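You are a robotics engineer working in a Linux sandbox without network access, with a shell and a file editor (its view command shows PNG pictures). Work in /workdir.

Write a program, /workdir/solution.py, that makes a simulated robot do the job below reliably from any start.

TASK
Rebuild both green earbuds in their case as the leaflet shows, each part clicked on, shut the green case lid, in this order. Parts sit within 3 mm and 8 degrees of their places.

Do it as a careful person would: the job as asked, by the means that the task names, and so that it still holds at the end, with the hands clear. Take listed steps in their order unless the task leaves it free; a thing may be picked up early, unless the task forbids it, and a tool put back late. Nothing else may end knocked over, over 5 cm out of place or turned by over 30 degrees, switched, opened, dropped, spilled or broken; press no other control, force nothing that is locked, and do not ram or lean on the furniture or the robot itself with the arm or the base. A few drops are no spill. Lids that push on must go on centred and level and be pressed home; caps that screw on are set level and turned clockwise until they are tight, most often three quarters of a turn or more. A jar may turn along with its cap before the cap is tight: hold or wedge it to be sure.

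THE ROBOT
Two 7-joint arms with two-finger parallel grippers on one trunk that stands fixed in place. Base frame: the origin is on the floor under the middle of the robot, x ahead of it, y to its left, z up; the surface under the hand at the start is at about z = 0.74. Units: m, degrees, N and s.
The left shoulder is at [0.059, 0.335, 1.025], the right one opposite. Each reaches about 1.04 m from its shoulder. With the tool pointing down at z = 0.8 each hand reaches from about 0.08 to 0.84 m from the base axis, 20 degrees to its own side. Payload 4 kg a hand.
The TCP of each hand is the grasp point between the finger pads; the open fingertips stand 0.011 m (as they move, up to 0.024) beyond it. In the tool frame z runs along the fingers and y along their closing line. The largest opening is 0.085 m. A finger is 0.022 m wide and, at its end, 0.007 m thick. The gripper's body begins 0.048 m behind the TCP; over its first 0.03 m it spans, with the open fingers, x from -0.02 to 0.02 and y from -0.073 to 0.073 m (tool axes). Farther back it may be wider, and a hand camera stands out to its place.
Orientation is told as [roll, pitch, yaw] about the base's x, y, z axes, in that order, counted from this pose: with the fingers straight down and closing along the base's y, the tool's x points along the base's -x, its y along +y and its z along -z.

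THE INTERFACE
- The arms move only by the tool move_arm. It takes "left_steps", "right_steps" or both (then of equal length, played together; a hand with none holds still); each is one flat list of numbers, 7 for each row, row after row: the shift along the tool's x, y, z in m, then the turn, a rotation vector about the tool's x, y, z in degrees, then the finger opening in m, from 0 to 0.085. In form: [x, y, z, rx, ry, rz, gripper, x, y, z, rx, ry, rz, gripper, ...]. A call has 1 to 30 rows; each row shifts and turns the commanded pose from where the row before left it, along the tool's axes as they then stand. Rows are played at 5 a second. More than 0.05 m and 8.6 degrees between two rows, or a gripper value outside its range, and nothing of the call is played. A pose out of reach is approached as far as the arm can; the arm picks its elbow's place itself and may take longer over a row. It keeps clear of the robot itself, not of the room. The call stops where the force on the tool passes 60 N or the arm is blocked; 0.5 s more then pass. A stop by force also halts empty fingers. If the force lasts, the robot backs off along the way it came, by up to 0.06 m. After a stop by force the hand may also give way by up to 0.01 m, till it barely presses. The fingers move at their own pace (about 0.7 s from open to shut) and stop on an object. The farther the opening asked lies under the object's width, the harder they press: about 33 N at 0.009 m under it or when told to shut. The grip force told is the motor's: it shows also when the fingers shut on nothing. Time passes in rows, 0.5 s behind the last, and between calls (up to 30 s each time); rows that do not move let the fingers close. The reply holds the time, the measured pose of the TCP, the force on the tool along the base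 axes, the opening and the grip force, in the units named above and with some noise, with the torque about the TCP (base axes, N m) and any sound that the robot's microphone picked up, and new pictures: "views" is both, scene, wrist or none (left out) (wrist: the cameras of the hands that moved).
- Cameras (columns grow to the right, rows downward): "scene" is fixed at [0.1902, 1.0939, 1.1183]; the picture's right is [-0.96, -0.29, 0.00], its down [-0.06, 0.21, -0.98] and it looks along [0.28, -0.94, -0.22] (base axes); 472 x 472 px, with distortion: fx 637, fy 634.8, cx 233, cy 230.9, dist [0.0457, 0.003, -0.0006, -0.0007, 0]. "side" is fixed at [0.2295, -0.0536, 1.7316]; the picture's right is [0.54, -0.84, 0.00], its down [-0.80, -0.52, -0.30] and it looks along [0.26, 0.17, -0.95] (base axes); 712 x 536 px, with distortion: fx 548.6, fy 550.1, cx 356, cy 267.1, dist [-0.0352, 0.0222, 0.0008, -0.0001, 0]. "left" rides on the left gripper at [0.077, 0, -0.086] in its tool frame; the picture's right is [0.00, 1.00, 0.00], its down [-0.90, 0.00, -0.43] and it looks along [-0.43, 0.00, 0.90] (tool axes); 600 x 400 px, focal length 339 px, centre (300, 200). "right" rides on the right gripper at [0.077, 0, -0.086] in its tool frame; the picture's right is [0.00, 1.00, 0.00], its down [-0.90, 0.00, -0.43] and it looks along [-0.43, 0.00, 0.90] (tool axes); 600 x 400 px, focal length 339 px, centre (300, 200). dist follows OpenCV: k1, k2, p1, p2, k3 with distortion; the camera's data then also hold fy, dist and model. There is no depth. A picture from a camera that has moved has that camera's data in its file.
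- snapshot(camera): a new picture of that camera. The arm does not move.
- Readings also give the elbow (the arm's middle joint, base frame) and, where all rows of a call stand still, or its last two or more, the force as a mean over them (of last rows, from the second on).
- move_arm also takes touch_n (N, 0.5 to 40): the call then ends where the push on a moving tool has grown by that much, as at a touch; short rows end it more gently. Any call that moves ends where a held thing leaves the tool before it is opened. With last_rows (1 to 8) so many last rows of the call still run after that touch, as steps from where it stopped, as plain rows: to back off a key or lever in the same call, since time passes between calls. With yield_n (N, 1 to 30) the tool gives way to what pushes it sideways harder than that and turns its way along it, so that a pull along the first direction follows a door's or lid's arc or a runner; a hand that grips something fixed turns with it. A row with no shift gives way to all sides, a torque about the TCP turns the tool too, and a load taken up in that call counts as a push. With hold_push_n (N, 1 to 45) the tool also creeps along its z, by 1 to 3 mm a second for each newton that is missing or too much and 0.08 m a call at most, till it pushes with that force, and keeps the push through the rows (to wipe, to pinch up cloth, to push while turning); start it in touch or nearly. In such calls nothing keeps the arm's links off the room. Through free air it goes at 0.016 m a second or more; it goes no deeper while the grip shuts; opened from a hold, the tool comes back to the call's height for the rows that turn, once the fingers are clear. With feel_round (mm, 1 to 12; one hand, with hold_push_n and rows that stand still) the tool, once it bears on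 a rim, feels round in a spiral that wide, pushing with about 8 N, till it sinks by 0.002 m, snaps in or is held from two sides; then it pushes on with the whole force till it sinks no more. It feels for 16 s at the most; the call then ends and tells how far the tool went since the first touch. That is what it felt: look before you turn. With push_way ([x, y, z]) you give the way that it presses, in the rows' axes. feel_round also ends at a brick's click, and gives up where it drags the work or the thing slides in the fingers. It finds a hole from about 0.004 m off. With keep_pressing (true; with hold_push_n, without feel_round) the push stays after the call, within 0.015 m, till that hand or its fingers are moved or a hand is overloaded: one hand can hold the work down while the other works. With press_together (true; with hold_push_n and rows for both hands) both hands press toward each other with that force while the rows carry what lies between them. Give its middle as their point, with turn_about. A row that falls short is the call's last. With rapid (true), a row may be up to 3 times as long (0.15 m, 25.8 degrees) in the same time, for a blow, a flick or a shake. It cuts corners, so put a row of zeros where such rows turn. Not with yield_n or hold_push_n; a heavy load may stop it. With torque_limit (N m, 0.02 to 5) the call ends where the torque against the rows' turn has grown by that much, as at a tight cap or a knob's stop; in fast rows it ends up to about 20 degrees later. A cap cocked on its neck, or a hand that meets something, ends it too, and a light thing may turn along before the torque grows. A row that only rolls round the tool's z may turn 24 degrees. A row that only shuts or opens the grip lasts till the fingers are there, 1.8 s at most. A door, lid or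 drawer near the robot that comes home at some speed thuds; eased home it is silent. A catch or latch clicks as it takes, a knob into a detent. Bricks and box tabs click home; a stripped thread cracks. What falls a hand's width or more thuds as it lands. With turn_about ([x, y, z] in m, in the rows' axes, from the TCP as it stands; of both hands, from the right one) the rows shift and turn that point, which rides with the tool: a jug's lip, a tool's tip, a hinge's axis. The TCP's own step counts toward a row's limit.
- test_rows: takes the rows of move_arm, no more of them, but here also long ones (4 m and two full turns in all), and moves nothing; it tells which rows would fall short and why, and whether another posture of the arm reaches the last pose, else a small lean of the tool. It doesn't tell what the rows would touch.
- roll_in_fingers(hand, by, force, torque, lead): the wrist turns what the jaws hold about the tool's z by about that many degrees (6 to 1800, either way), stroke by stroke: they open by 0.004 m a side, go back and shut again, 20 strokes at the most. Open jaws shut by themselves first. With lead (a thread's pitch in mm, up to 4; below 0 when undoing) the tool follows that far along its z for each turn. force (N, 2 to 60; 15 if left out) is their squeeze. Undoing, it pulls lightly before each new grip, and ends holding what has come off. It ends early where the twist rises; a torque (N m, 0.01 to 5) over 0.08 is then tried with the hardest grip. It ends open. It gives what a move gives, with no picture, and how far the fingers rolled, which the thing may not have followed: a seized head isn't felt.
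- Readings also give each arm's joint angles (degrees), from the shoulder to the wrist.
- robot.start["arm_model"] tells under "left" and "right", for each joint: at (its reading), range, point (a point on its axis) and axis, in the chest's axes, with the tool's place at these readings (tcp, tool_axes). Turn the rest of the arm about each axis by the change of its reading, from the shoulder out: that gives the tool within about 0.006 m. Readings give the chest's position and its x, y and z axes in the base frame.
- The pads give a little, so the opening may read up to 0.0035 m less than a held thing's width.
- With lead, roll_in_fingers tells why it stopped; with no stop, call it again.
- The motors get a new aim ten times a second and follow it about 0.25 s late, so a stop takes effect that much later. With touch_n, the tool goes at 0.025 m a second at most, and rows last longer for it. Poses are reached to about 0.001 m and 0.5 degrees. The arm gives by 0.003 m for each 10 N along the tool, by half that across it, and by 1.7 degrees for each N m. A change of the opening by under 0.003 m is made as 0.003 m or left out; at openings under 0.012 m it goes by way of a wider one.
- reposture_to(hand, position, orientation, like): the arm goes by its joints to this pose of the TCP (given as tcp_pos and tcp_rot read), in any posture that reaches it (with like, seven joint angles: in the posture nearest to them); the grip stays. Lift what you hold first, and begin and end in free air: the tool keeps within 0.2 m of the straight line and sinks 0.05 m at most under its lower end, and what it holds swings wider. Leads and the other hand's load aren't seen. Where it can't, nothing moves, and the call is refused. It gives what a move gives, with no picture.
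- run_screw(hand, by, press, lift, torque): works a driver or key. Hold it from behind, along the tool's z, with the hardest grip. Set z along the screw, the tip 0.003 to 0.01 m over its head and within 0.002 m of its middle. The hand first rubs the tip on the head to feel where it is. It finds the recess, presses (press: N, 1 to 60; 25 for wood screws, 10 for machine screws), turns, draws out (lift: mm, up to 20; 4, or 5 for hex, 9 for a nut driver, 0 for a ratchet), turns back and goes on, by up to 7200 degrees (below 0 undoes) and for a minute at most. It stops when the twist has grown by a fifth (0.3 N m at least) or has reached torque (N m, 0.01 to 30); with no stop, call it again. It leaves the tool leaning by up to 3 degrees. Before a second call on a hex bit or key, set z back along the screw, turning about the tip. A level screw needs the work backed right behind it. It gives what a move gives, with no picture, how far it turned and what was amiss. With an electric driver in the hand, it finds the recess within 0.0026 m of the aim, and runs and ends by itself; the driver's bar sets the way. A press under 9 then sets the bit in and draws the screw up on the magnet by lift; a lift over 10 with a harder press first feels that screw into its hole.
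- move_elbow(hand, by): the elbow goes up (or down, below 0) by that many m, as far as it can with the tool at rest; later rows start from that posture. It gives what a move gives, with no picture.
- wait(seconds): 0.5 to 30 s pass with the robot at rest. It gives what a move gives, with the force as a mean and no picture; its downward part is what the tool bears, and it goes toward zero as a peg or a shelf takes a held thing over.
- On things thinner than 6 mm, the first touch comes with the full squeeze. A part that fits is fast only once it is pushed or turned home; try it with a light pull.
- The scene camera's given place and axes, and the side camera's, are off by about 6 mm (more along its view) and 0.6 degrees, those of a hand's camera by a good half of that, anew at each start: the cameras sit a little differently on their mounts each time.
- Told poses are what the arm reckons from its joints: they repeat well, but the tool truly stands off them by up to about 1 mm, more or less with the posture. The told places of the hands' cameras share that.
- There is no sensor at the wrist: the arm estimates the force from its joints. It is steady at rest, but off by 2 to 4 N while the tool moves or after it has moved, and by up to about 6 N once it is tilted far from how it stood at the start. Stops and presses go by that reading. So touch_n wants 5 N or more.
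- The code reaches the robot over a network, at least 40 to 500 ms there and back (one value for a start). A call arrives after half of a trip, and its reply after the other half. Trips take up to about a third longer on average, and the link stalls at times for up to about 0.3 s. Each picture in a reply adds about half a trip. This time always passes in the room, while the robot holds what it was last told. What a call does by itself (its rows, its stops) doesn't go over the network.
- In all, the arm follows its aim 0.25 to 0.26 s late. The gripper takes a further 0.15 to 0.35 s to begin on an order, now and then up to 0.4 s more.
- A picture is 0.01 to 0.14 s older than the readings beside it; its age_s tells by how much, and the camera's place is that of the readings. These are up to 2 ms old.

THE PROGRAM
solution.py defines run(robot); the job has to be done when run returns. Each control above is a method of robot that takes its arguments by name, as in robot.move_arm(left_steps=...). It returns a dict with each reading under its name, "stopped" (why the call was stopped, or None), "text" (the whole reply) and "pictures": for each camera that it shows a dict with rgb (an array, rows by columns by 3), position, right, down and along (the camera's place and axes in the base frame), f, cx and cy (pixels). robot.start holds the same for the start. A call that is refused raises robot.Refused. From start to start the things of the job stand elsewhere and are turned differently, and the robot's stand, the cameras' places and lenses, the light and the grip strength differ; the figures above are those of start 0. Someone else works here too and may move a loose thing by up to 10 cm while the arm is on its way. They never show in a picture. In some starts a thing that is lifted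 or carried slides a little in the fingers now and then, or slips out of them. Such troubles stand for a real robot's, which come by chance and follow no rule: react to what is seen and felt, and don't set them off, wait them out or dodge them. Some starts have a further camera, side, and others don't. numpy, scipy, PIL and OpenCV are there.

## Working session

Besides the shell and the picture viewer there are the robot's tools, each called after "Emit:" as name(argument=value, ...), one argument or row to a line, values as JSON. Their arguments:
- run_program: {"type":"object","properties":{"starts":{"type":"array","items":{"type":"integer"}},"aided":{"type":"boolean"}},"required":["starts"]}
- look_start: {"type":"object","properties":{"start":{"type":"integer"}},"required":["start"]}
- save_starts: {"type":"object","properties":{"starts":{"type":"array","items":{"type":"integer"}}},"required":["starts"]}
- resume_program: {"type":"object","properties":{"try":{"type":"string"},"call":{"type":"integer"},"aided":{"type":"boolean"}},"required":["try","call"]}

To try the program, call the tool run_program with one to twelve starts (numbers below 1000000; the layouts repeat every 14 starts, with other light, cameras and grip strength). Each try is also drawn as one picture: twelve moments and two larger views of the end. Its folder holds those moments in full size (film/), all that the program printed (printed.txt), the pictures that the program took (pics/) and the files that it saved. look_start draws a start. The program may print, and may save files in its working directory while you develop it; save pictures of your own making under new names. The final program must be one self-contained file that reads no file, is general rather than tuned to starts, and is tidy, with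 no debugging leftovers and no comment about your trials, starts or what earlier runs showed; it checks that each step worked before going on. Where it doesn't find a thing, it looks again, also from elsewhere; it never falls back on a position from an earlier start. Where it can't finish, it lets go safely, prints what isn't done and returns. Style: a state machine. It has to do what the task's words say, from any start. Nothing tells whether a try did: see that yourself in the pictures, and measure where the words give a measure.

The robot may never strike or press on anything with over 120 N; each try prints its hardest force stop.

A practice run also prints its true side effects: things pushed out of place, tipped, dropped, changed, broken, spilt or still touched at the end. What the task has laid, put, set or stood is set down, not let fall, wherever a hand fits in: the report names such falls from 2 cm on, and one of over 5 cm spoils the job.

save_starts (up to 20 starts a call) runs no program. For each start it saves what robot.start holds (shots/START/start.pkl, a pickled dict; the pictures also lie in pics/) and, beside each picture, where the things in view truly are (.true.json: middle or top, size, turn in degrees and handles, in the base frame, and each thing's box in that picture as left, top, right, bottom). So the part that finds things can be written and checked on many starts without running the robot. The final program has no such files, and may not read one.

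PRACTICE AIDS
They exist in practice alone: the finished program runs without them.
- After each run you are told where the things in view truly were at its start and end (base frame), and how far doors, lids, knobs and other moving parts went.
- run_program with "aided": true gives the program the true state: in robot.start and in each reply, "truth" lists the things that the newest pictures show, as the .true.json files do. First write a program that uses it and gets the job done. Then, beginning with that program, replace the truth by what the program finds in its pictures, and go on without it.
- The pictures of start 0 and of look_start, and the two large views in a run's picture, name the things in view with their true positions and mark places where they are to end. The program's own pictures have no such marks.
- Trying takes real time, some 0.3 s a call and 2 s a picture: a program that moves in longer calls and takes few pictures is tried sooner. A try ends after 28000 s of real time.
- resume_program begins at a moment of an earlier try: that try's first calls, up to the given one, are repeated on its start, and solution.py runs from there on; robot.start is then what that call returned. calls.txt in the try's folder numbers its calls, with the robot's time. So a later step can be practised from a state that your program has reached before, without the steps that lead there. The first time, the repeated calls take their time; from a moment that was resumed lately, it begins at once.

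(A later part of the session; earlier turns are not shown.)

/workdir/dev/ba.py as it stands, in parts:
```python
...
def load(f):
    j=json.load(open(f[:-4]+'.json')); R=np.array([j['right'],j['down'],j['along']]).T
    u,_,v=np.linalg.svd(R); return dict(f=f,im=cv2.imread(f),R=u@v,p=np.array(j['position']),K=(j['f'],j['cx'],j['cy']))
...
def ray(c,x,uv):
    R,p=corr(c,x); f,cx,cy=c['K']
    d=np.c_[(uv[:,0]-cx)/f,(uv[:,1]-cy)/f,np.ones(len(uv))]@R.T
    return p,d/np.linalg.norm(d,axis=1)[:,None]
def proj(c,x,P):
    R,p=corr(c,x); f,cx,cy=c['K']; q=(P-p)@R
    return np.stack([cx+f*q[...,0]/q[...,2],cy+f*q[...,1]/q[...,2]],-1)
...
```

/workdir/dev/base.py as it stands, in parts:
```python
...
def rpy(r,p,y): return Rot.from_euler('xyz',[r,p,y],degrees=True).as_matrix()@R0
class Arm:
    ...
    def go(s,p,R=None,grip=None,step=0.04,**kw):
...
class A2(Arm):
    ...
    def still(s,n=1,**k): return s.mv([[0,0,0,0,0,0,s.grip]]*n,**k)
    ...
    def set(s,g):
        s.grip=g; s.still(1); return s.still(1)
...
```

Emit:
resume_program(
  try="runs/005_start0",
  call=187,
  aided=true,
)

```text
start 0: the program ran to its end; ended at 236 s after 22 calls; force stops 0; side effects: none; picture: runs/006_start0/film.png
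truly, at the start (base frame, m): earbud body middle [0.527, -0.205, 0.742], turned -73.0 degrees; earbud body middle [0.477, 0.048, 0.742], turned -10.0 degrees; stick battery middle [0.561, 0.088, 0.746], turned -75.0 degrees; stem board middle [0.542, 0.151, 0.747], turned -94.0 degrees; stem lid middle [0.628, 0.173, 0.747], turned -110.0 degrees; earbud speaker middle [0.408, 0.044, 0.743], turned 81.0 degrees; earbud dome middle [0.446, 0.21, 0.747], turned 99.0 degrees; soft ear tip middle [0.625, -0.362, 0.745], turned -28.0 degrees; stick battery middle [0.553, -0.024, 0.746], turned -110.0 degrees; stem board middle [0.587, -0.052, 0.747], turned -106.0 degrees; stem lid middle [0.647, -0.059, 0.747], turned -109.0 degrees; earbud speaker middle [0.538, 0.015, 0.747], turned -101.0 degrees; earbud dome middle [0.448, -0.016, 0.747], turned -56.0 degrees; soft ear tip middle [0.701, -0.007, 0.744], turned 163.0 degrees; green case lid middle [0.661, 0.03, 0.777], turned to 106.0 degrees (shut 0.0, open 106.0); purple wide plug middle [0.58, -0.318, 0.744], turned -90.0 degrees
truly, at the end (base frame, m): earbud body middle [0.527, -0.205, 0.742], turned -73.0 degrees; earbud body middle [0.61, 0.043, 0.751], turned 179.0 degrees; stick battery middle [0.561, 0.088, 0.746], turned -75.0 degrees; stem board middle [0.542, 0.151, 0.747], turned -94.0 degrees; stem lid middle [0.619, 0.043, 0.756], turned -180.0 degrees; earbud speaker middle [0.408, 0.044, 0.743], turned 81.0 degrees; earbud dome middle [0.446, 0.21, 0.747], turned 99.0 degrees; soft ear tip middle [0.625, -0.362, 0.745], turned -28.0 degrees; stick battery middle [0.553, -0.024, 0.746], turned -110.0 degrees; stem board middle [0.587, -0.052, 0.747], turned -106.0 degrees; stem lid middle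 [0.647, -0.059, 0.747], turned -109.0 degrees; earbud speaker middle [0.538, 0.015, 0.747], turned -101.0 degrees; earbud dome middle [0.448, -0.016, 0.747], turned -56.0 degrees; soft ear tip middle [0.701, -0.007, 0.744], turned 163.0 degrees; green case lid middle [0.661, 0.029, 0.777], turned to 106.0 degrees (shut 0.0, open 106.0); green earbud case middle [0.608, 0.03, 0.748], turned -91.0 degrees
truly, parts that move: green case lid turns from 0 (shut) to 106 (open) degrees: 106 at the start, 105.8 to 106 on the way, 106 at the end
s 211.4 [0.6201, 0.0425, 0.778] [-0.3, 0.1, 0.4] [-4.6, 2.1, 21.7] 0.0092 14.5  
u 214.4 [0.6201, 0.0424, 0.778] [0.0, 0.0, 0.3] [-4.1, 0.7, 20.3] 0.0092 14.8  
u 215.6 [0.62, 0.0424, 0.7781] [0.0, 0.1, 0.3] [-3.7, 0.4, 18.3] 0.0092 14.3  
u 216.7 [0.6199, 0.0424, 0.7782] [0.0, 0.1, 0.3] [-2.7, 0.0, 15.5] 0.0092 14.4  
u 217.9 [0.6199, 0.0424, 0.7782] [0.0, 0.1, 0.3] [-2.2, -0.4, 14.6] 0.0092 13.9  
u 219.1 [0.6198, 0.0425, 0.7783] [0.0, 0.1, 0.3] [-1.5, -1.0, 11.0] 0.0092 15.0  
u 220.3 [0.6197, 0.0425, 0.7784] [0.0, 0.1, 0.3] [-0.7, -1.4, 8.8] 0.0092 14.2  
u 221.4 [0.6199, 0.0427, 0.7785] [0.0, 0.2, 0.3] [-1.5, -1.7, 7.8] 0.0092 15.1  
u 222.6 [0.6194, 0.0431, 0.779] [0.0, 0.1, 0.3] [-0.1, -1.9, 4.9] 0.0092 14.3  
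u 223.8 [0.6186, 0.0433, 0.7792] [0.0, 0.2, 0.3] [0.0, -2.4, 3.7] 0.0095 15.5  
u 225.0 [0.619, 0.0435, 0.7795] [0.1, 0.3, 0.4] [0.0, -2.3, 2.3] 0.0095 15.5  
o 227.5 [0.6189, 0.044, 0.7799] [0.2, 0.3, 0.4] [-0.8, 0.4, 1.9] 0.0137 0.1  
{'name': 'stem lid', 'centre': [0.619, 0.042, 0.756], 'size': [0.025, 0.01, 0.006], 'yaw': 180.0, 'tilt': 2, 'foot_top_z': [0.753, 0.759]}
o 230.1 [0.6192, 0.044, 0.7798] [0.2, 0.3, 0.4] [-1.2, 0.4, 1.0] 0.0176 0.0  
{'name': 'stem lid', 'centre': [0.619, 0.042, 0.757], 'size': [0.025, 0.01, 0.006], 'yaw': 180.0, 'tilt': 5, 'foot_top_z': [0.753, 0.76]}
o 232.8 [0.619, 0.0437, 0.7799] [0.2, 0.3, 0.4] [1.1, -0.5, 0.8] 0.0223 0.0  
{'name': 'stem lid', 'centre': [0.619, 0.043, 0.756], 'size': [0.025, 0.01, 0.006], 'yaw': -180.0, 'tilt': 0, 'foot_top_z': [0.753, 0.759]}
o 234.2 [0.6192, 0.0438, 0.7847] [0.2, 0.3, 0.4] [0.2, -1.6, -0.7] 0.0223 0.0  
{'name': 'stem lid', 'centre': [0.619, 0.043, 0.756], 'size': [0.025, 0.01, 0.006], 'yaw': -180.0, 'tilt': 0, 'foot_top_z': [0.753, 0.759]}
o 235.7 [0.6191, 0.0435, 0.7995] [0.2, 0.3, 0.4] [-2.3, -1.8, -0.5] 0.0223 0.0  
{'name': 'stem lid', 'centre': [0.619, 0.043, 0.756], 'size': [0.025, 0.01, 0.006], 'yaw': -180.0, 'tilt': 0, 'foot_top_z': [0.753, 0.759]}
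```

```bash
cd /workdir; cat dev/base.py > solution.py; cat >> solution.py <<'E'
def run(robot):
    lid=[t for t in robot.start['truth'] if t['name']=='green case lid'][0]
    c=np.array(lid['pivot'])+[-0.03,0,-0.005]
    log=[]
    def shot(H,tag):
        H.still(2); r=H.still(1,views='wrist')
        log.append(dict(tag=tag,side=H.side,pic=r['pictures'][H.side],p=H.p,R=H.R,op=r[H.side+'_opening'],q=r[H.side+'_joint angles'],truth=r['truth']))
    L=A2(robot,'left'); Rr=A2(robot,'right')
    Rr.go([0.42,-0.36,1.0]); L.go([0.42,0.36,1.0])
    for H,s in ((L,1),(Rr,-1)):
        H.go([c[0]-0.09,c[1]+s*0.08,0.84],rpy(0,0,0))
        for g in (0.085,0.045,0.022,0.012):
            H.set(g); shot(H,'finger')
        H.set(0.085)
        for dx,dy,z,pitch,yaw in ((0,0,0.84,0,0),(-0.03,0.1,0.84,0,0),(-0.03,-0.06,0.84,0,0),(-0.02,0,0.95,0,0),(-0.08,0,0.83,-20,0),(-0.02,0.04,0.84,0,45),(-0.02,0.04,0.84,0,90),(-0.02,0.0,0.84,0,140),(-0.04,0.0,0.84,0,180),(-0.04,0,0.85,0,90)):
            H.go([c[0]+dx,c[1]+s*dy,z],rpy(0,pitch,s*yaw)); shot(H,'view')
        H.go([0.42,0.36*s,1.0],rpy(0,0,0))
    pickle.dump(log,open('log.pkl','wb'))
E
```

```text
(no output)
```

Emit:
run_program(
  starts=[2,12,14,22],
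  aided=true,
)

```text
start 2: the program ran to its end; ended at 119 s after 102 calls; force stops 0; side effects: none; picture: runs/007_start2/film.png
truly, at the start (base frame, m): earbud body middle [0.639, 0.098, 0.745], turned -34.0 degrees; earbud body middle [0.65, 0.257, 0.742], turned 164.0 degrees; stick battery middle [0.531, 0.089, 0.746], turned -69.0 degrees; stem board middle [0.516, 0.186, 0.745], turned -78.0 degrees; stem lid middle [0.599, 0.182, 0.747], turned -104.0 degrees; earbud speaker middle [0.412, 0.099, 0.743], turned 166.0 degrees; earbud dome middle [0.594, -0.082, 0.751], turned 101.0 degrees; soft ear tip middle [0.397, 0.156, 0.744], turned -42.0 degrees; stick battery middle [0.477, -0.054, 0.746], turned -82.0 degrees; stem board middle [0.531, -0.029, 0.746], turned -108.0 degrees; stem lid middle [0.546, -0.127, 0.747], turned -85.0 degrees; earbud speaker middle [0.591, -0.232, 0.743], turned -107.0 degrees; earbud dome middle [0.417, -0.143, 0.747], turned 17.0 degrees; soft ear tip middle [0.495, 0.114, 0.748], turned -8.0 degrees; green case lid middle [0.611, 0.03, 0.777], turned to 106.0 degrees (shut 0.0, open 106.0); green earbud case middle [0.558, 0.03, 0.748], turned -90.0 degrees
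truly, at the end (base frame, m): earbud body middle [0.639, 0.098, 0.745], turned -34.0 degrees; earbud body middle [0.65, 0.257, 0.742], turned 164.0 degrees; stick battery middle [0.531, 0.089, 0.746], turned -69.0 degrees; stem board middle [0.516, 0.186, 0.745], turned -78.0 degrees; stem lid middle [0.599, 0.182, 0.747], turned -104.0 degrees; earbud speaker middle [0.412, 0.099, 0.743], turned 166.0 degrees; earbud dome middle [0.594, -0.082, 0.751], turned 101.0 degrees; soft ear tip middle [0.397, 0.156, 0.744], turned -42.0 degrees; stick battery middle [0.477, -0.054, 0.746], turned -82.0 degrees; stem board middle [0.531, -0.029, 0.746], turned -108.0 degrees; stem lid middle [0.546, -0.127, 0.747], turned -85.0 degrees; earbud speaker middle [0.591, -0.232, 0.743], turned -107.0 degrees; earbud dome middle [0.417, -0.143, 0.747], turned 17.0 degrees; soft ear tip middle [0.495, 0.114, 0.748], turned -8.0 degrees; green case lid middle [0.611, 0.03, 0.777], turned to 106.0 degrees (shut 0.0, open 106.0); purple lead middle [0.42, -0.344, 0.742]
truly, parts that move: green case lid turns from 0 (shut) to 106 (open) degrees: 106 at the start, 106 to 106 on the way, 106 at the end

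start 12: the program ran to its end; ended at 151 s after 102 calls; force stops 0; side effects: none; picture: runs/007_start12/film.png
truly, at the start (base frame, m): earbud body middle [0.621, -0.124, 0.746], turned -54.0 degrees; earbud body middle [0.653, 0.215, 0.742], turned -178.0 degrees; stick battery middle [0.522, 0.042, 0.746], turned -65.0 degrees; stem board middle [0.485, 0.006, 0.745], turned -115.0 degrees; stem lid middle [0.577, 0.107, 0.747], turned -65.0 degrees; earbud speaker middle [0.657, 0.083, 0.743], turned 101.0 degrees; earbud dome middle [0.504, -0.09, 0.751], turned -19.0 degrees; soft ear tip middle [0.484, -0.151, 0.748], turned 130.0 degrees; stick battery middle [0.549, -0.092, 0.748], turned -117.0 degrees; stem board middle [0.576, -0.102, 0.746], turned -89.0 degrees; stem lid middle [0.585, -0.179, 0.747], turned -90.0 degrees; earbud speaker middle [0.374, -0.024, 0.743], turned 80.0 degrees; earbud dome middle [0.622, 0.133, 0.751], turned -169.0 degrees; soft ear tip middle [0.656, -0.252, 0.744], turned -7.0 degrees; green case lid middle [0.611, -0.02, 0.777], turned to 106.0 degrees (shut 0.0, open 106.0); green earbud case middle [0.558, -0.02, 0.748], turned -90.0 degrees
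truly, at the end (base frame, m): earbud body middle [0.621, -0.124, 0.746], turned -54.0 degrees; earbud body middle [0.653, 0.215, 0.742], turned -178.0 degrees; stick battery middle [0.522, 0.042, 0.746], turned -65.0 degrees; stem board middle [0.485, 0.006, 0.745], turned -115.0 degrees; stem lid middle [0.577, 0.107, 0.747], turned -65.0 degrees; earbud speaker middle [0.657, 0.083, 0.743], turned 101.0 degrees; earbud dome middle [0.504, -0.09, 0.751], turned -19.0 degrees; soft ear tip middle [0.484, -0.151, 0.748], turned 130.0 degrees; stick battery middle [0.549, -0.092, 0.748], turned -117.0 degrees; stem board middle [0.576, -0.102, 0.746], turned -89.0 degrees; stem lid middle [0.585, -0.179, 0.747], turned -90.0 degrees; earbud speaker middle [0.374, -0.024, 0.743], turned 80.0 degrees; earbud dome middle [0.622, 0.133, 0.751], turned -169.0 degrees; soft ear tip middle [0.656, -0.252, 0.744], turned -7.0 degrees; green case lid middle [0.611, -0.02, 0.777], turned to 106.0 degrees (shut 0.0, open 106.0); purple lead middle [0.42, -0.394, 0.742]
truly, parts that move: green case lid turns from 0 (shut) to 106 (open) degrees: 106 at the start, 106 to 106 on the way, 106 at the end

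start 14: the program ran to its end; ended at 130 s after 102 calls; force stops 0; side effects: none; picture: runs/007_start14/film.png
truly, at the start (base frame, m): earbud body middle [0.527, -0.205, 0.742], turned -73.0 degrees; earbud body middle [0.477, 0.048, 0.742], turned -10.0 degrees; stick battery middle [0.561, 0.088, 0.746], turned -75.0 degrees; stem board middle [0.542, 0.151, 0.747], turned -94.0 degrees; stem lid middle [0.628, 0.173, 0.747], turned -110.0 degrees; earbud speaker middle [0.408, 0.044, 0.743], turned 81.0 degrees; earbud dome middle [0.446, 0.21, 0.747], turned 99.0 degrees; soft ear tip middle [0.625, -0.362, 0.745], turned -28.0 degrees; stick battery middle [0.553, -0.024, 0.746], turned -110.0 degrees; stem board middle [0.587, -0.052, 0.747], turned -106.0 degrees; stem lid middle [0.647, -0.059, 0.747], turned -109.0 degrees; earbud speaker middle [0.538, 0.015, 0.747], turned -101.0 degrees; earbud dome middle [0.448, -0.016, 0.747], turned -56.0 degrees; soft ear tip middle [0.701, -0.007, 0.744], turned 163.0 degrees; green case lid middle [0.661, 0.03, 0.777], turned to 106.0 degrees (shut 0.0, open 106.0); green earbud case middle [0.608, 0.03, 0.748], turned -90.0 degrees
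truly, at the end (base frame, m): earbud body middle [0.527, -0.205, 0.742], turned -73.0 degrees; earbud body middle [0.477, 0.048, 0.742], turned -10.0 degrees; stick battery middle [0.561, 0.088, 0.746], turned -75.0 degrees; stem board middle [0.542, 0.151, 0.747], turned -94.0 degrees; stem lid middle [0.628, 0.173, 0.747], turned -110.0 degrees; earbud speaker middle [0.408, 0.044, 0.743], turned 81.0 degrees; earbud dome middle [0.446, 0.21, 0.747], turned 99.0 degrees; soft ear tip middle [0.625, -0.362, 0.745], turned -28.0 degrees; stick battery middle [0.553, -0.024, 0.746], turned -110.0 degrees; stem board middle [0.587, -0.052, 0.747], turned -106.0 degrees; stem lid middle [0.647, -0.059, 0.747], turned -109.0 degrees; earbud speaker middle [0.538, 0.015, 0.747], turned -101.0 degrees; earbud dome middle [0.448, -0.016, 0.747], turned -56.0 degrees; soft ear tip middle [0.701, -0.007, 0.744], turned 163.0 degrees; green case lid middle [0.661, 0.03, 0.777], turned to 106.0 degrees (shut 0.0, open 106.0); purple lead middle [0.47, -0.344, 0.742]
truly, parts that move: green case lid turns from 0 (shut) to 106 (open) degrees: 106 at the start, 106 to 106 on the way, 106 at the end

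start 22: the program ran to its end; ended at 130 s after 102 calls; force stops 0; side effects: none; picture: runs/007_start22/film.png
truly, at the start (base frame, m): earbud body middle [0.483, -0.179, 0.746], turned -30.0 degrees; earbud body middle [0.375, 0.013, 0.742], turned -54.0 degrees; stick battery middle [0.491, -0.081, 0.746], turned -69.0 degrees; stem board middle [0.519, -0.061, 0.745], turned -81.0 degrees; stem lid middle [0.554, -0.038, 0.748], turned -69.0 degrees; earbud speaker middle [0.36, 0.101, 0.743], turned 106.0 degrees; earbud dome middle [0.652, -0.198, 0.747], turned -170.0 degrees; soft ear tip middle [0.602, -0.028, 0.748], turned 118.0 degrees; stick battery middle [0.602, -0.226, 0.746], turned -57.0 degrees; stem board middle [0.537, -0.196, 0.747], turned -80.0 degrees; stem lid middle [0.587, -0.273, 0.747], turned -81.0 degrees; earbud speaker middle [0.404, -0.344, 0.743], turned 94.0 degrees; earbud dome middle [0.595, 0.034, 0.751], turned 25.0 degrees; soft ear tip middle [0.492, 0.005, 0.748], turned 27.0 degrees; green case lid middle [0.611, -0.12, 0.777], turned to 106.0 degrees (shut 0.0, open 106.0); purple wide plug middle [0.531, -0.468, 0.744], turned -90.0 degrees
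truly, at the end (base frame, m): earbud body middle [0.483, -0.179, 0.746], turned -30.0 degrees; earbud body middle [0.375, 0.013, 0.742], turned -54.0 degrees; stick battery middle [0.491, -0.081, 0.746], turned -69.0 degrees; stem board middle [0.519, -0.061, 0.745], turned -81.0 degrees; stem lid middle [0.554, -0.038, 0.748], turned -69.0 degrees; earbud speaker middle [0.36, 0.101, 0.743], turned 106.0 degrees; earbud dome middle [0.652, -0.198, 0.747], turned -170.0 degrees; soft ear tip middle [0.602, -0.028, 0.748], turned 118.0 degrees; stick battery middle [0.602, -0.226, 0.746], turned -57.0 degrees; stem board middle [0.537, -0.196, 0.747], turned -80.0 degrees; stem lid middle [0.587, -0.273, 0.747], turned -81.0 degrees; earbud speaker middle [0.404, -0.344, 0.743], turned 94.0 degrees; earbud dome middle [0.595, 0.034, 0.751], turned 25.0 degrees; soft ear tip middle [0.492, 0.005, 0.748], turned 27.0 degrees; green case lid middle [0.611, -0.12, 0.777], turned to 106.0 degrees (shut 0.0, open 106.0); purple lead middle [0.42, -0.494, 0.742]
truly, parts that move: green case lid turns from 0 (shut) to 106 (open) degrees: 106 at the start, 106 to 106 on the way, 106 at the end
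```

```bash
cd /workdir; ls runs; ls runs/007*
```

```text
002_start0
003_start0
004_start0
005_start0
006_start0
007_start12
007_start14
007_start2
007_start22
runs/007_start12:
calls.txt
film
film.png
log.pkl
pics
printed.txt
solution.py

runs/007_start14:
calls.txt
film
film.png
log.pkl
pics
printed.txt
solution.py

runs/007_start2:
calls.txt
film
film.png
log.pkl
pics
printed.txt
solution.py

runs/007_start22:
calls.txt
film
film.png
log.pkl
pics
printed.txt
solution.py
```

```bash
cd /workdir; cat > dev/cal.py <<'E'
import pickle,sys,numpy as np,cv2
sys.path.insert(0,'dev')
from ba import *
def cams(run,side):
    log=pickle.load(open(f'{run}/log.pkl','rb')); C=[]
    for e in log:
        if e['side']!=side: continue
        j=e['pic']; R=np.array([j['right'],j['down'],j['along']]).T; u,_,v=np.linalg.svd(R)
        C.append(dict(im=np.ascontiguousarray(j['rgb'][...,::-1]),R=u@v,p=np.array(j['position']),K=(j['f'],j['cx'],j['cy']),e=e))
    return C
def matches(C):
    sift=cv2.SIFT_create(contrastThreshold=0.015,enable_precise_upscale=True)
    for c in C:
        g=cv2.cvtColor(c['im'],cv2.COLOR_BGR2GRAY); m=np.full(g.shape,255,np.uint8); m[240:,:190]=0; m[240:,410:]=0
        k,d=sift.detectAndCompute(g,m); c['k']=np.array([p.pt for p in k])+OFF; c['d']=d
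    bf=cv2.BFMatcher(); M=[]
    for i in range(len(C)):
        for j in range(i):
            m=[a for a,b in bf.knnMatch(C[i]['d'],C[j]['d'],k=2) if a.distance<0.6*b.distance]
            if len(m)>6 and np.linalg.norm(C[i]['p']-C[j]['p'])>0.02: M.append((i,j,C[i]['k'][[a.queryIdx for a in m]],C[j]['k'][[a.trainIdx for a in m]]))
    return M
OFF=0.5
def solve(C,M):
    def res(x):
        out=[]
        for i,j,a,b in M:
            p,d=ray(C[i],x,a); q,e=ray(C[j],x,b); t=(q-p)/np.linalg.norm(q-p)
            n1=np.cross(t,d); n2=np.cross(t,e)
            out.append(np.sum(n1*e,1)/np.sqrt(np.sum(n1**2,1)+np.sum(n2**2,1))*339)
        return np.concatenate(out)
    x=np.zeros(6)
    for s in (5,1,0.4): x=least_squares(res,x,loss='cauchy',f_scale=s,x_scale=1e-3).x
    return x,res(x)
if __name__=='__main__':
    out={}
    for s in (2,12,14,22):
        for side in ('left','right'):
            C=cams(f'runs/007_start{s}',side); V=[c for c in C if c['e']['tag']=='view']
            x,r=solve(V,matches(V)); out[s,side]=x
            print(s,side,len(r),np.median(np.abs(r)).round(3),np.degrees(x[:3]).round(2),(x[3:]*1000).round(2))
            if s==2:
                for c in C[3:7]: print('   ',(c['e']['R'].T@(c['p']-c['e']['p'])).round(4),(c['e']['R'].T@c['R']).round(4).tolist())
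    pickle.dump(out,open('dev/cal.pkl','wb'))
    ims=[c['im'][200:400,:] for s in (2,22) for c in cams(f'runs/007_start{s}','left')[:4:3]]
    cv2.imwrite('v/a.png',np.vstack([cv2.resize(ims[0][:,:300],None,fx=3,fy=3,interpolation=cv2.INTER_CUBIC),cv2.resize(ims[1][:,150:450],None,fx=3,fy=3,interpolation=cv2.INTER_CUBIC)]))
E
python3 dev/cal.py
```

```text
2 left 1121 0.241 [-0.04  0.33 -0.16] [ 0.81  1.11 -8.05]
    [ 0.0764 -0.0005 -0.0853] [[-0.0013, -0.9022, -0.4313], [1.0, -0.0013, -0.0005], [-0.0001, -0.4313, 0.9022]]
    [ 0.0762 -0.0001 -0.0854] [[-0.001, -0.9032, -0.4293], [1.0, -0.0009, -0.0005], [0.0, -0.4293, 0.9032]]
    [ 0.0764 -0.0006 -0.0856] [[-0.0011, -0.9028, -0.4301], [1.0, -0.0013, 0.0002], [-0.0007, -0.4301, 0.9028]]
    [ 0.0762 -0.0003 -0.0855] [[-0.0015, -0.9026, -0.4305], [1.0, -0.0017, 0.0002], [-0.0009, -0.4305, 0.9026]]
2 right 997 0.257 [ 0.19 -0.16 -0.19] [-1.23 -1.58 -1.98]
    [ 0.0771  0.0005 -0.0869] [[-0.0, -0.9024, -0.4309], [1.0, -0.0008, 0.0015], [-0.0017, -0.4309, 0.9024]]
    [ 0.0772  0.0007 -0.0863] [[0.0001, -0.9026, -0.4305], [1.0, -0.0005, 0.0012], [-0.0013, -0.4305, 0.9026]]
    [ 0.0773  0.0006 -0.0866] [[-0.0012, -0.9023, -0.4311], [1.0, -0.0009, -0.0009], [0.0004, -0.4311, 0.9023]]
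    [ 0.0771  0.0009 -0.0865] [[-0.0003, -0.9023, -0.4311], [1.0, -0.0001, -0.0004], [0.0003, -0.4311, 0.9023]]
12 left 1272 0.296 [-0.25 -0.09 -0.41] [ 1.61 -1.32  3.11]
12 right 1506 0.216 [ 0.27 -0.08  0.04] [1.67 2.51 5.68]
14 left 1356 0.208 [ 0.03  0.31 -0.  ] [-2.31  1.15 -2.38]
14 right 965 0.214 [0.21 0.01 0.09] [1.56 0.31 2.51]
22 left 1624 0.198 [-0.17 -0.09  0.13] [-2.15  0.04 -9.41]
22 right 1496 0.203 [ 0.11  0.01 -0.1 ] [-2.8  -0.14 -0.46]
```

View /workdir/v/a.png

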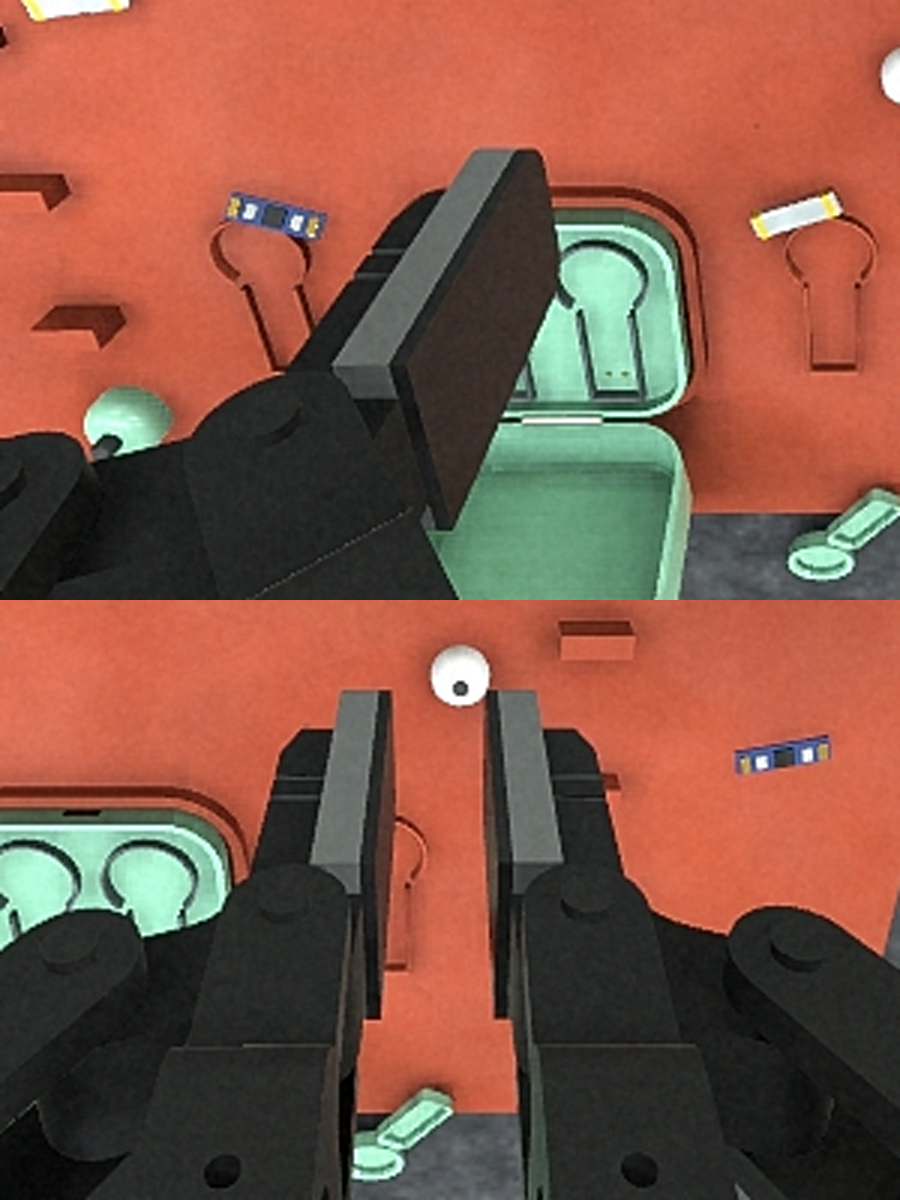

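```bash
cd /workdir; cat > dev/fing.py <<'E'
import sys; sys.path.insert(0,'dev')
from cal import *
from scipy.ndimage import map_coordinates, gaussian_filter
A=np.radians(25.5)
RC=np.array([[0,1,0],[-np.cos(A),0,-np.sin(A)],[-np.sin(A),0,np.cos(A)]]).T
PC=np.array([0.077,0,-0.086])
def edges(o,m,zt):
    e,t,L,w=m
    E=[]
    for s in (1,-1):
        yi,yo=s*(o/2+e),s*(o/2+t)
        E+=[((w,yi,zt),(w,yo,zt),5,0),((w,yo,zt),(w,yo,zt-L),14,1),((w,yi,zt),(-w,yi,zt),10,2),((-w,yi,zt),(-w,yi,zt-L),14,3),((w,yi+s*0.002,zt-L),(w,yo,zt-L),4,4)]
    P=[];D=[];K=[]
    for a,b,n,k in E:
        a,b=np.array(a),np.array(b); t=np.linspace(.15,.85,n)[:,None]; P.append(a+t*(b-a)); D.append(np.tile((b-a)/np.linalg.norm(b-a),(n,1))); K+=[k]*n
    return np.vstack(P),np.vstack(D),np.array(K)
def pr(x,P):
    R=RC@Rot.from_rotvec(x[:3]).as_matrix(); q=(P-PC-RC@x[3:6])@R
    return np.c_[299.5+339.2*q[:,0]/q[:,2],199.5+339.2*q[:,1]/q[:,2]]
def search(im,uv,n,reach):
    s=np.arange(-reach-1,reach+1.01,0.25); t=np.c_[-n[:,1],n[:,0]]
    prof=0
    for k in (-1,0,1):
        g=uv[:,None]+s[None,:,None]*n[:,None]+k*t[:,None]
        prof=prof+cv2.remap(im,g[...,0].astype('f4'),g[...,1].astype('f4'),cv2.INTER_LINEAR)/3
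    d=np.linalg.norm(prof[:,8:]-prof[:,:-8],axis=2); s=s[4:-4]
    d=gaussian_filter(d,(0,1.5)); i=np.argmax(d*np.exp(-(s/reach)**2/2),1); i=np.clip(i,1,len(s)-2); r=np.arange(len(i))
    for _ in range(3): i=np.clip(i+np.argmax(np.c_[d[r,i-1],d[r,i],d[r,i+1]],1)-1,1,len(s)-2)
    a,b,c=d[r,i-1],d[r,i],d[r,i+1]; off=s[i]+0.25*np.clip(0.5*(a-c)/np.minimum(a-2*b+c,-1e-6),-1,1)
    return uv+off[:,None]*n,b
if __name__=='__main__':
    cal=pickle.load(open('dev/cal.pkl','rb')); keys=list(cal)
    F={k:[c for c in cams(f'runs/007_start{k[0]}',k[1]) if c['e']['tag']=='finger'] for k in keys}
    m=np.array([0,0.007,0.0375,0.011]); zts=np.array([0.0113,0.0222,0.0243,0.0246]); X={k:np.r_[cal[k][:3],0,0,0] for k in keys}
    for it,reach in enumerate((10,8,6,4,3,2,2,2)):
        obs={}
        for k in keys:
            for i,c in enumerate(F[k]):
                P,D,K=edges(c['e']['op'],m,zts[i]); uv=pr(X[k],P); t=pr(X[k],P+D*1e-4)-uv; t/=np.linalg.norm(t,axis=1)[:,None]; n=np.c_[t[:,1],-t[:,0]]
                q,w=search(c['im'].astype('f4'),uv,n,reach); obs[k,i]=(q,n,np.clip(w/40,0,1))
        def res(v,free=it>2):
            mm=np.r_[v[:3],0.011] if free else m; zz=np.r_[v[3:6],0.0246] if free else zts; out=[]
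            for j,k in enumerate(keys):
                x=v[6+6*j:12+6*j]
                for i,c in enumerate(F[k]):
                    P,D,K=edges(c['e']['op'],mm,zz[i]); q,n,w=obs[k,i]; out.append(w*np.sum((pr(x,P)-q)*n,1))
            return np.concatenate(out+[(v[6+6*j:9+6*j]-cal[k][:3])/0.003 for j,k in enumerate(keys)]+[(v[:6]-np.r_[m[:3],zts[:3]])])
        v=least_squares(res,np.concatenate([m[:3],zts[:3]]+[X[k] for k in keys]),loss='cauchy',f_scale=reach/6,x_scale=1e-3).x
        m[:3]=v[:3]; zts[:3]=v[3:6]; X={k:v[6+6*j:12+6*j] for j,k in enumerate(keys)}
    print(m*1000,zts*1000); r=res(v)[:8*4*94].reshape(8,4,94)
    for kk in range(5): print(kk,np.median(r[:,:,K==kk],axis=(0,2)).round(2),np.median(np.abs(r[:,:,K==kk])).round(2))
    for k in keys: print(k,np.degrees(X[k][:3]).round(2),(X[k][3:]*1000).round(2),'| BA',np.degrees(cal[k][:3]).round(2),(cal[k][3:]*1000).round(1), [c['e']['op'] for c in F[k]])
    pickle.dump(X,open('dev/fx.pkl','wb'))
    ims=[]
    for k,i in ((keys[0],0),(keys[7],3)):
        c=F[k][i]; im=cv2.resize(c['im'],None,fx=4,fy=4,interpolation=cv2.INTER_CUBIC); P,_,_=edges(c['e']['op'],m,zts[i])
        for u in pr(X[k],P): cv2.circle(im,tuple(((u+.5)*4).astype(int)),1,(255,255,0),-1)
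        ims.append(im[880:1600,300:900] if i==0 else im[880:1600,900:1500])
    cv2.imwrite('v/a.png',np.hstack(ims))
    for k in keys[:4]:
        d=np.array([c['e']['R'].T@(c['p']-c['e']['p']) for c in cams(f'runs/007_start{k[0]}',k[1])]); print(k,d.mean(0).round(4),(d.std(0)*1000).round(2),(d[:4].std(0)*1000).round(2))
E
python3 dev/fing.py
```

```text
[ 0.0566082   6.67833238 34.2168769  11.        ] [11.13357308 22.04275191 24.3534353  24.6       ]
0 [-0.02 -0.02  0.01  0.01] 0.09
1 [-0.01 -0.    0.01  0.03] 0.15
2 [ 0.01 -0.02  0.05  0.  ] 0.76
3 [-0.01 -0.01 -0.01  0.04] 0.19
4 [0.04 0.02 0.03 0.02] 0.08
(2, 'left') [0.07 0.27 0.1 ] [ 0.9   0.31 -5.25] | BA [-0.04  0.33 -0.16] [ 0.8  1.1 -8.1] [0.085, 0.0452, 0.0222, 0.0125]
(2, 'right') [ 0.5  -0.15 -0.14] [-1.4  -2.35  1.26] | BA [ 0.19 -0.16 -0.19] [-1.2 -1.6 -2. ] [0.085, 0.0452, 0.0222, 0.0125]
(12, 'left') [ 0.08 -0.11 -0.18] [ 1.64 -2.66  7.55] | BA [-0.25 -0.09 -0.41] [ 1.6 -1.3  3.1] [0.0852, 0.0452, 0.0224, 0.0124]
(12, 'right') [ 0.72 -0.03  0.13] [1.34 2.16 8.66] | BA [ 0.27 -0.08  0.04] [1.7 2.5 5.7] [0.0852, 0.0452, 0.022, 0.012]
(14, 'left') [ 0.53  0.28 -0.04] [-2.18  0.36  2.11] | BA [ 0.03  0.31 -0.  ] [-2.3  1.2 -2.4] [0.0852, 0.0453, 0.0225, 0.0123]
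(14, 'right') [ 0.49 -0.07 -0.01] [ 1.84 -0.17  5.38] | BA [0.21 0.01 0.09] [1.6 0.3 2.5] [0.0852, 0.0453, 0.0219, 0.012]
(22, 'left') [ 0.28 -0.11  0.14] [-2.16 -0.51 -5.3 ] | BA [-0.17 -0.09  0.13] [-2.1  0.  -9.4] [0.0853, 0.0452, 0.0223, 0.0125]
(22, 'right') [ 0.35  0.01 -0.09] [-2.74 -0.34  1.2 ] | BA [ 0.11  0.01 -0.1 ] [-2.8 -0.1 -0.5] [0.0853, 0.0452, 0.0223, 0.0119]
(2, 'left') [ 0.0765 -0.0003 -0.0854] [0.25 0.35 0.14] [0.04 0.04 0.  ]
(2, 'right') [ 0.0771  0.0002 -0.0867] [0.26 0.49 0.18] [0. 0. 0.]
(12, 'left') [ 0.0766  0.     -0.0862] [0.26 0.21 0.15] [0. 0. 0.]
(12, 'right') [ 0.077  -0.0004 -0.0866] [0.42 0.22 0.16] [0.05 0.   0.  ]
```

View /workdir/v/a.png

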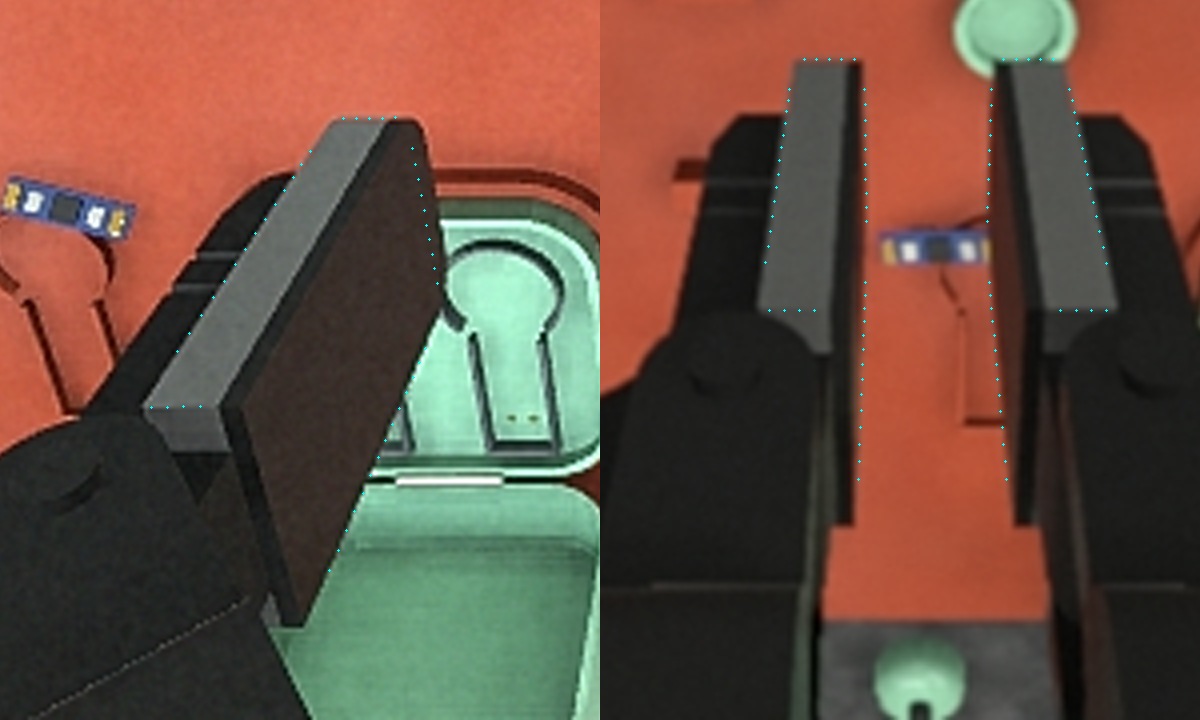

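```bash
cd /workdir; python3 - <<'E'
import sys; sys.path.insert(0,'dev')
from cal import *
cal=pickle.load(open('dev/cal.pkl','rb'))
for k in list(cal)[:4]:
    d=np.array([c['R'].T@(c['p']-c['e']['p']) for c in cams(f'runs/007_start{k[0]}',k[1])]); print(k,d.mean(0).round(4),(d.std(0)*1000).round(2))
C=cams('runs/007_start2','left'); x=cal[2,'left'].copy(); x[5]=-0.0075
c=C[7]; res=0.00025
gx=0.558+0.10-(np.arange(860)+.5)*res; gy=0.03+0.20-(np.arange(1600)+.5)*res
X,Y=np.meshgrid(gx,gy,indexing='ij')
uv=proj(c,x,np.stack([X,Y,np.full_like(X,0.744)],-1)).astype('f4')-0.5
o=cv2.remap(c['im'],uv[...,0],uv[...,1],cv2.INTER_CUBIC)
for k in range(-200,201,20):
    t=int((200-k)*4); cv2.line(o,(t,0),(t,12),(255,255,0),1); cv2.putText(o,str(k),(t-12,26),0,.4,(255,255,0))
for k in range(-100,101,20):
    t=int((100-k)*4); cv2.line(o,(0,t),(12,t),(255,255,0),1); cv2.putText(o,str(k),(14,t+4),0,.4,(255,255,0))
cv2.imwrite('v/a.png',o); print(c['p'])
E
```

```text
(2, 'left') [-0.0003 -0.0322 -0.11  ] [0.33 0.2  0.19]
(2, 'right') [ 0.0002 -0.0323 -0.1115] [0.54 0.27 0.2 ]
(12, 'left') [ 1.000e-04 -3.210e-02 -1.108e-01] [0.21 0.17 0.19]
(12, 'right') [-0.0004 -0.0323 -0.1113] [0.21 0.48 0.22]
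[0.4628 0.029  1.0358]
```

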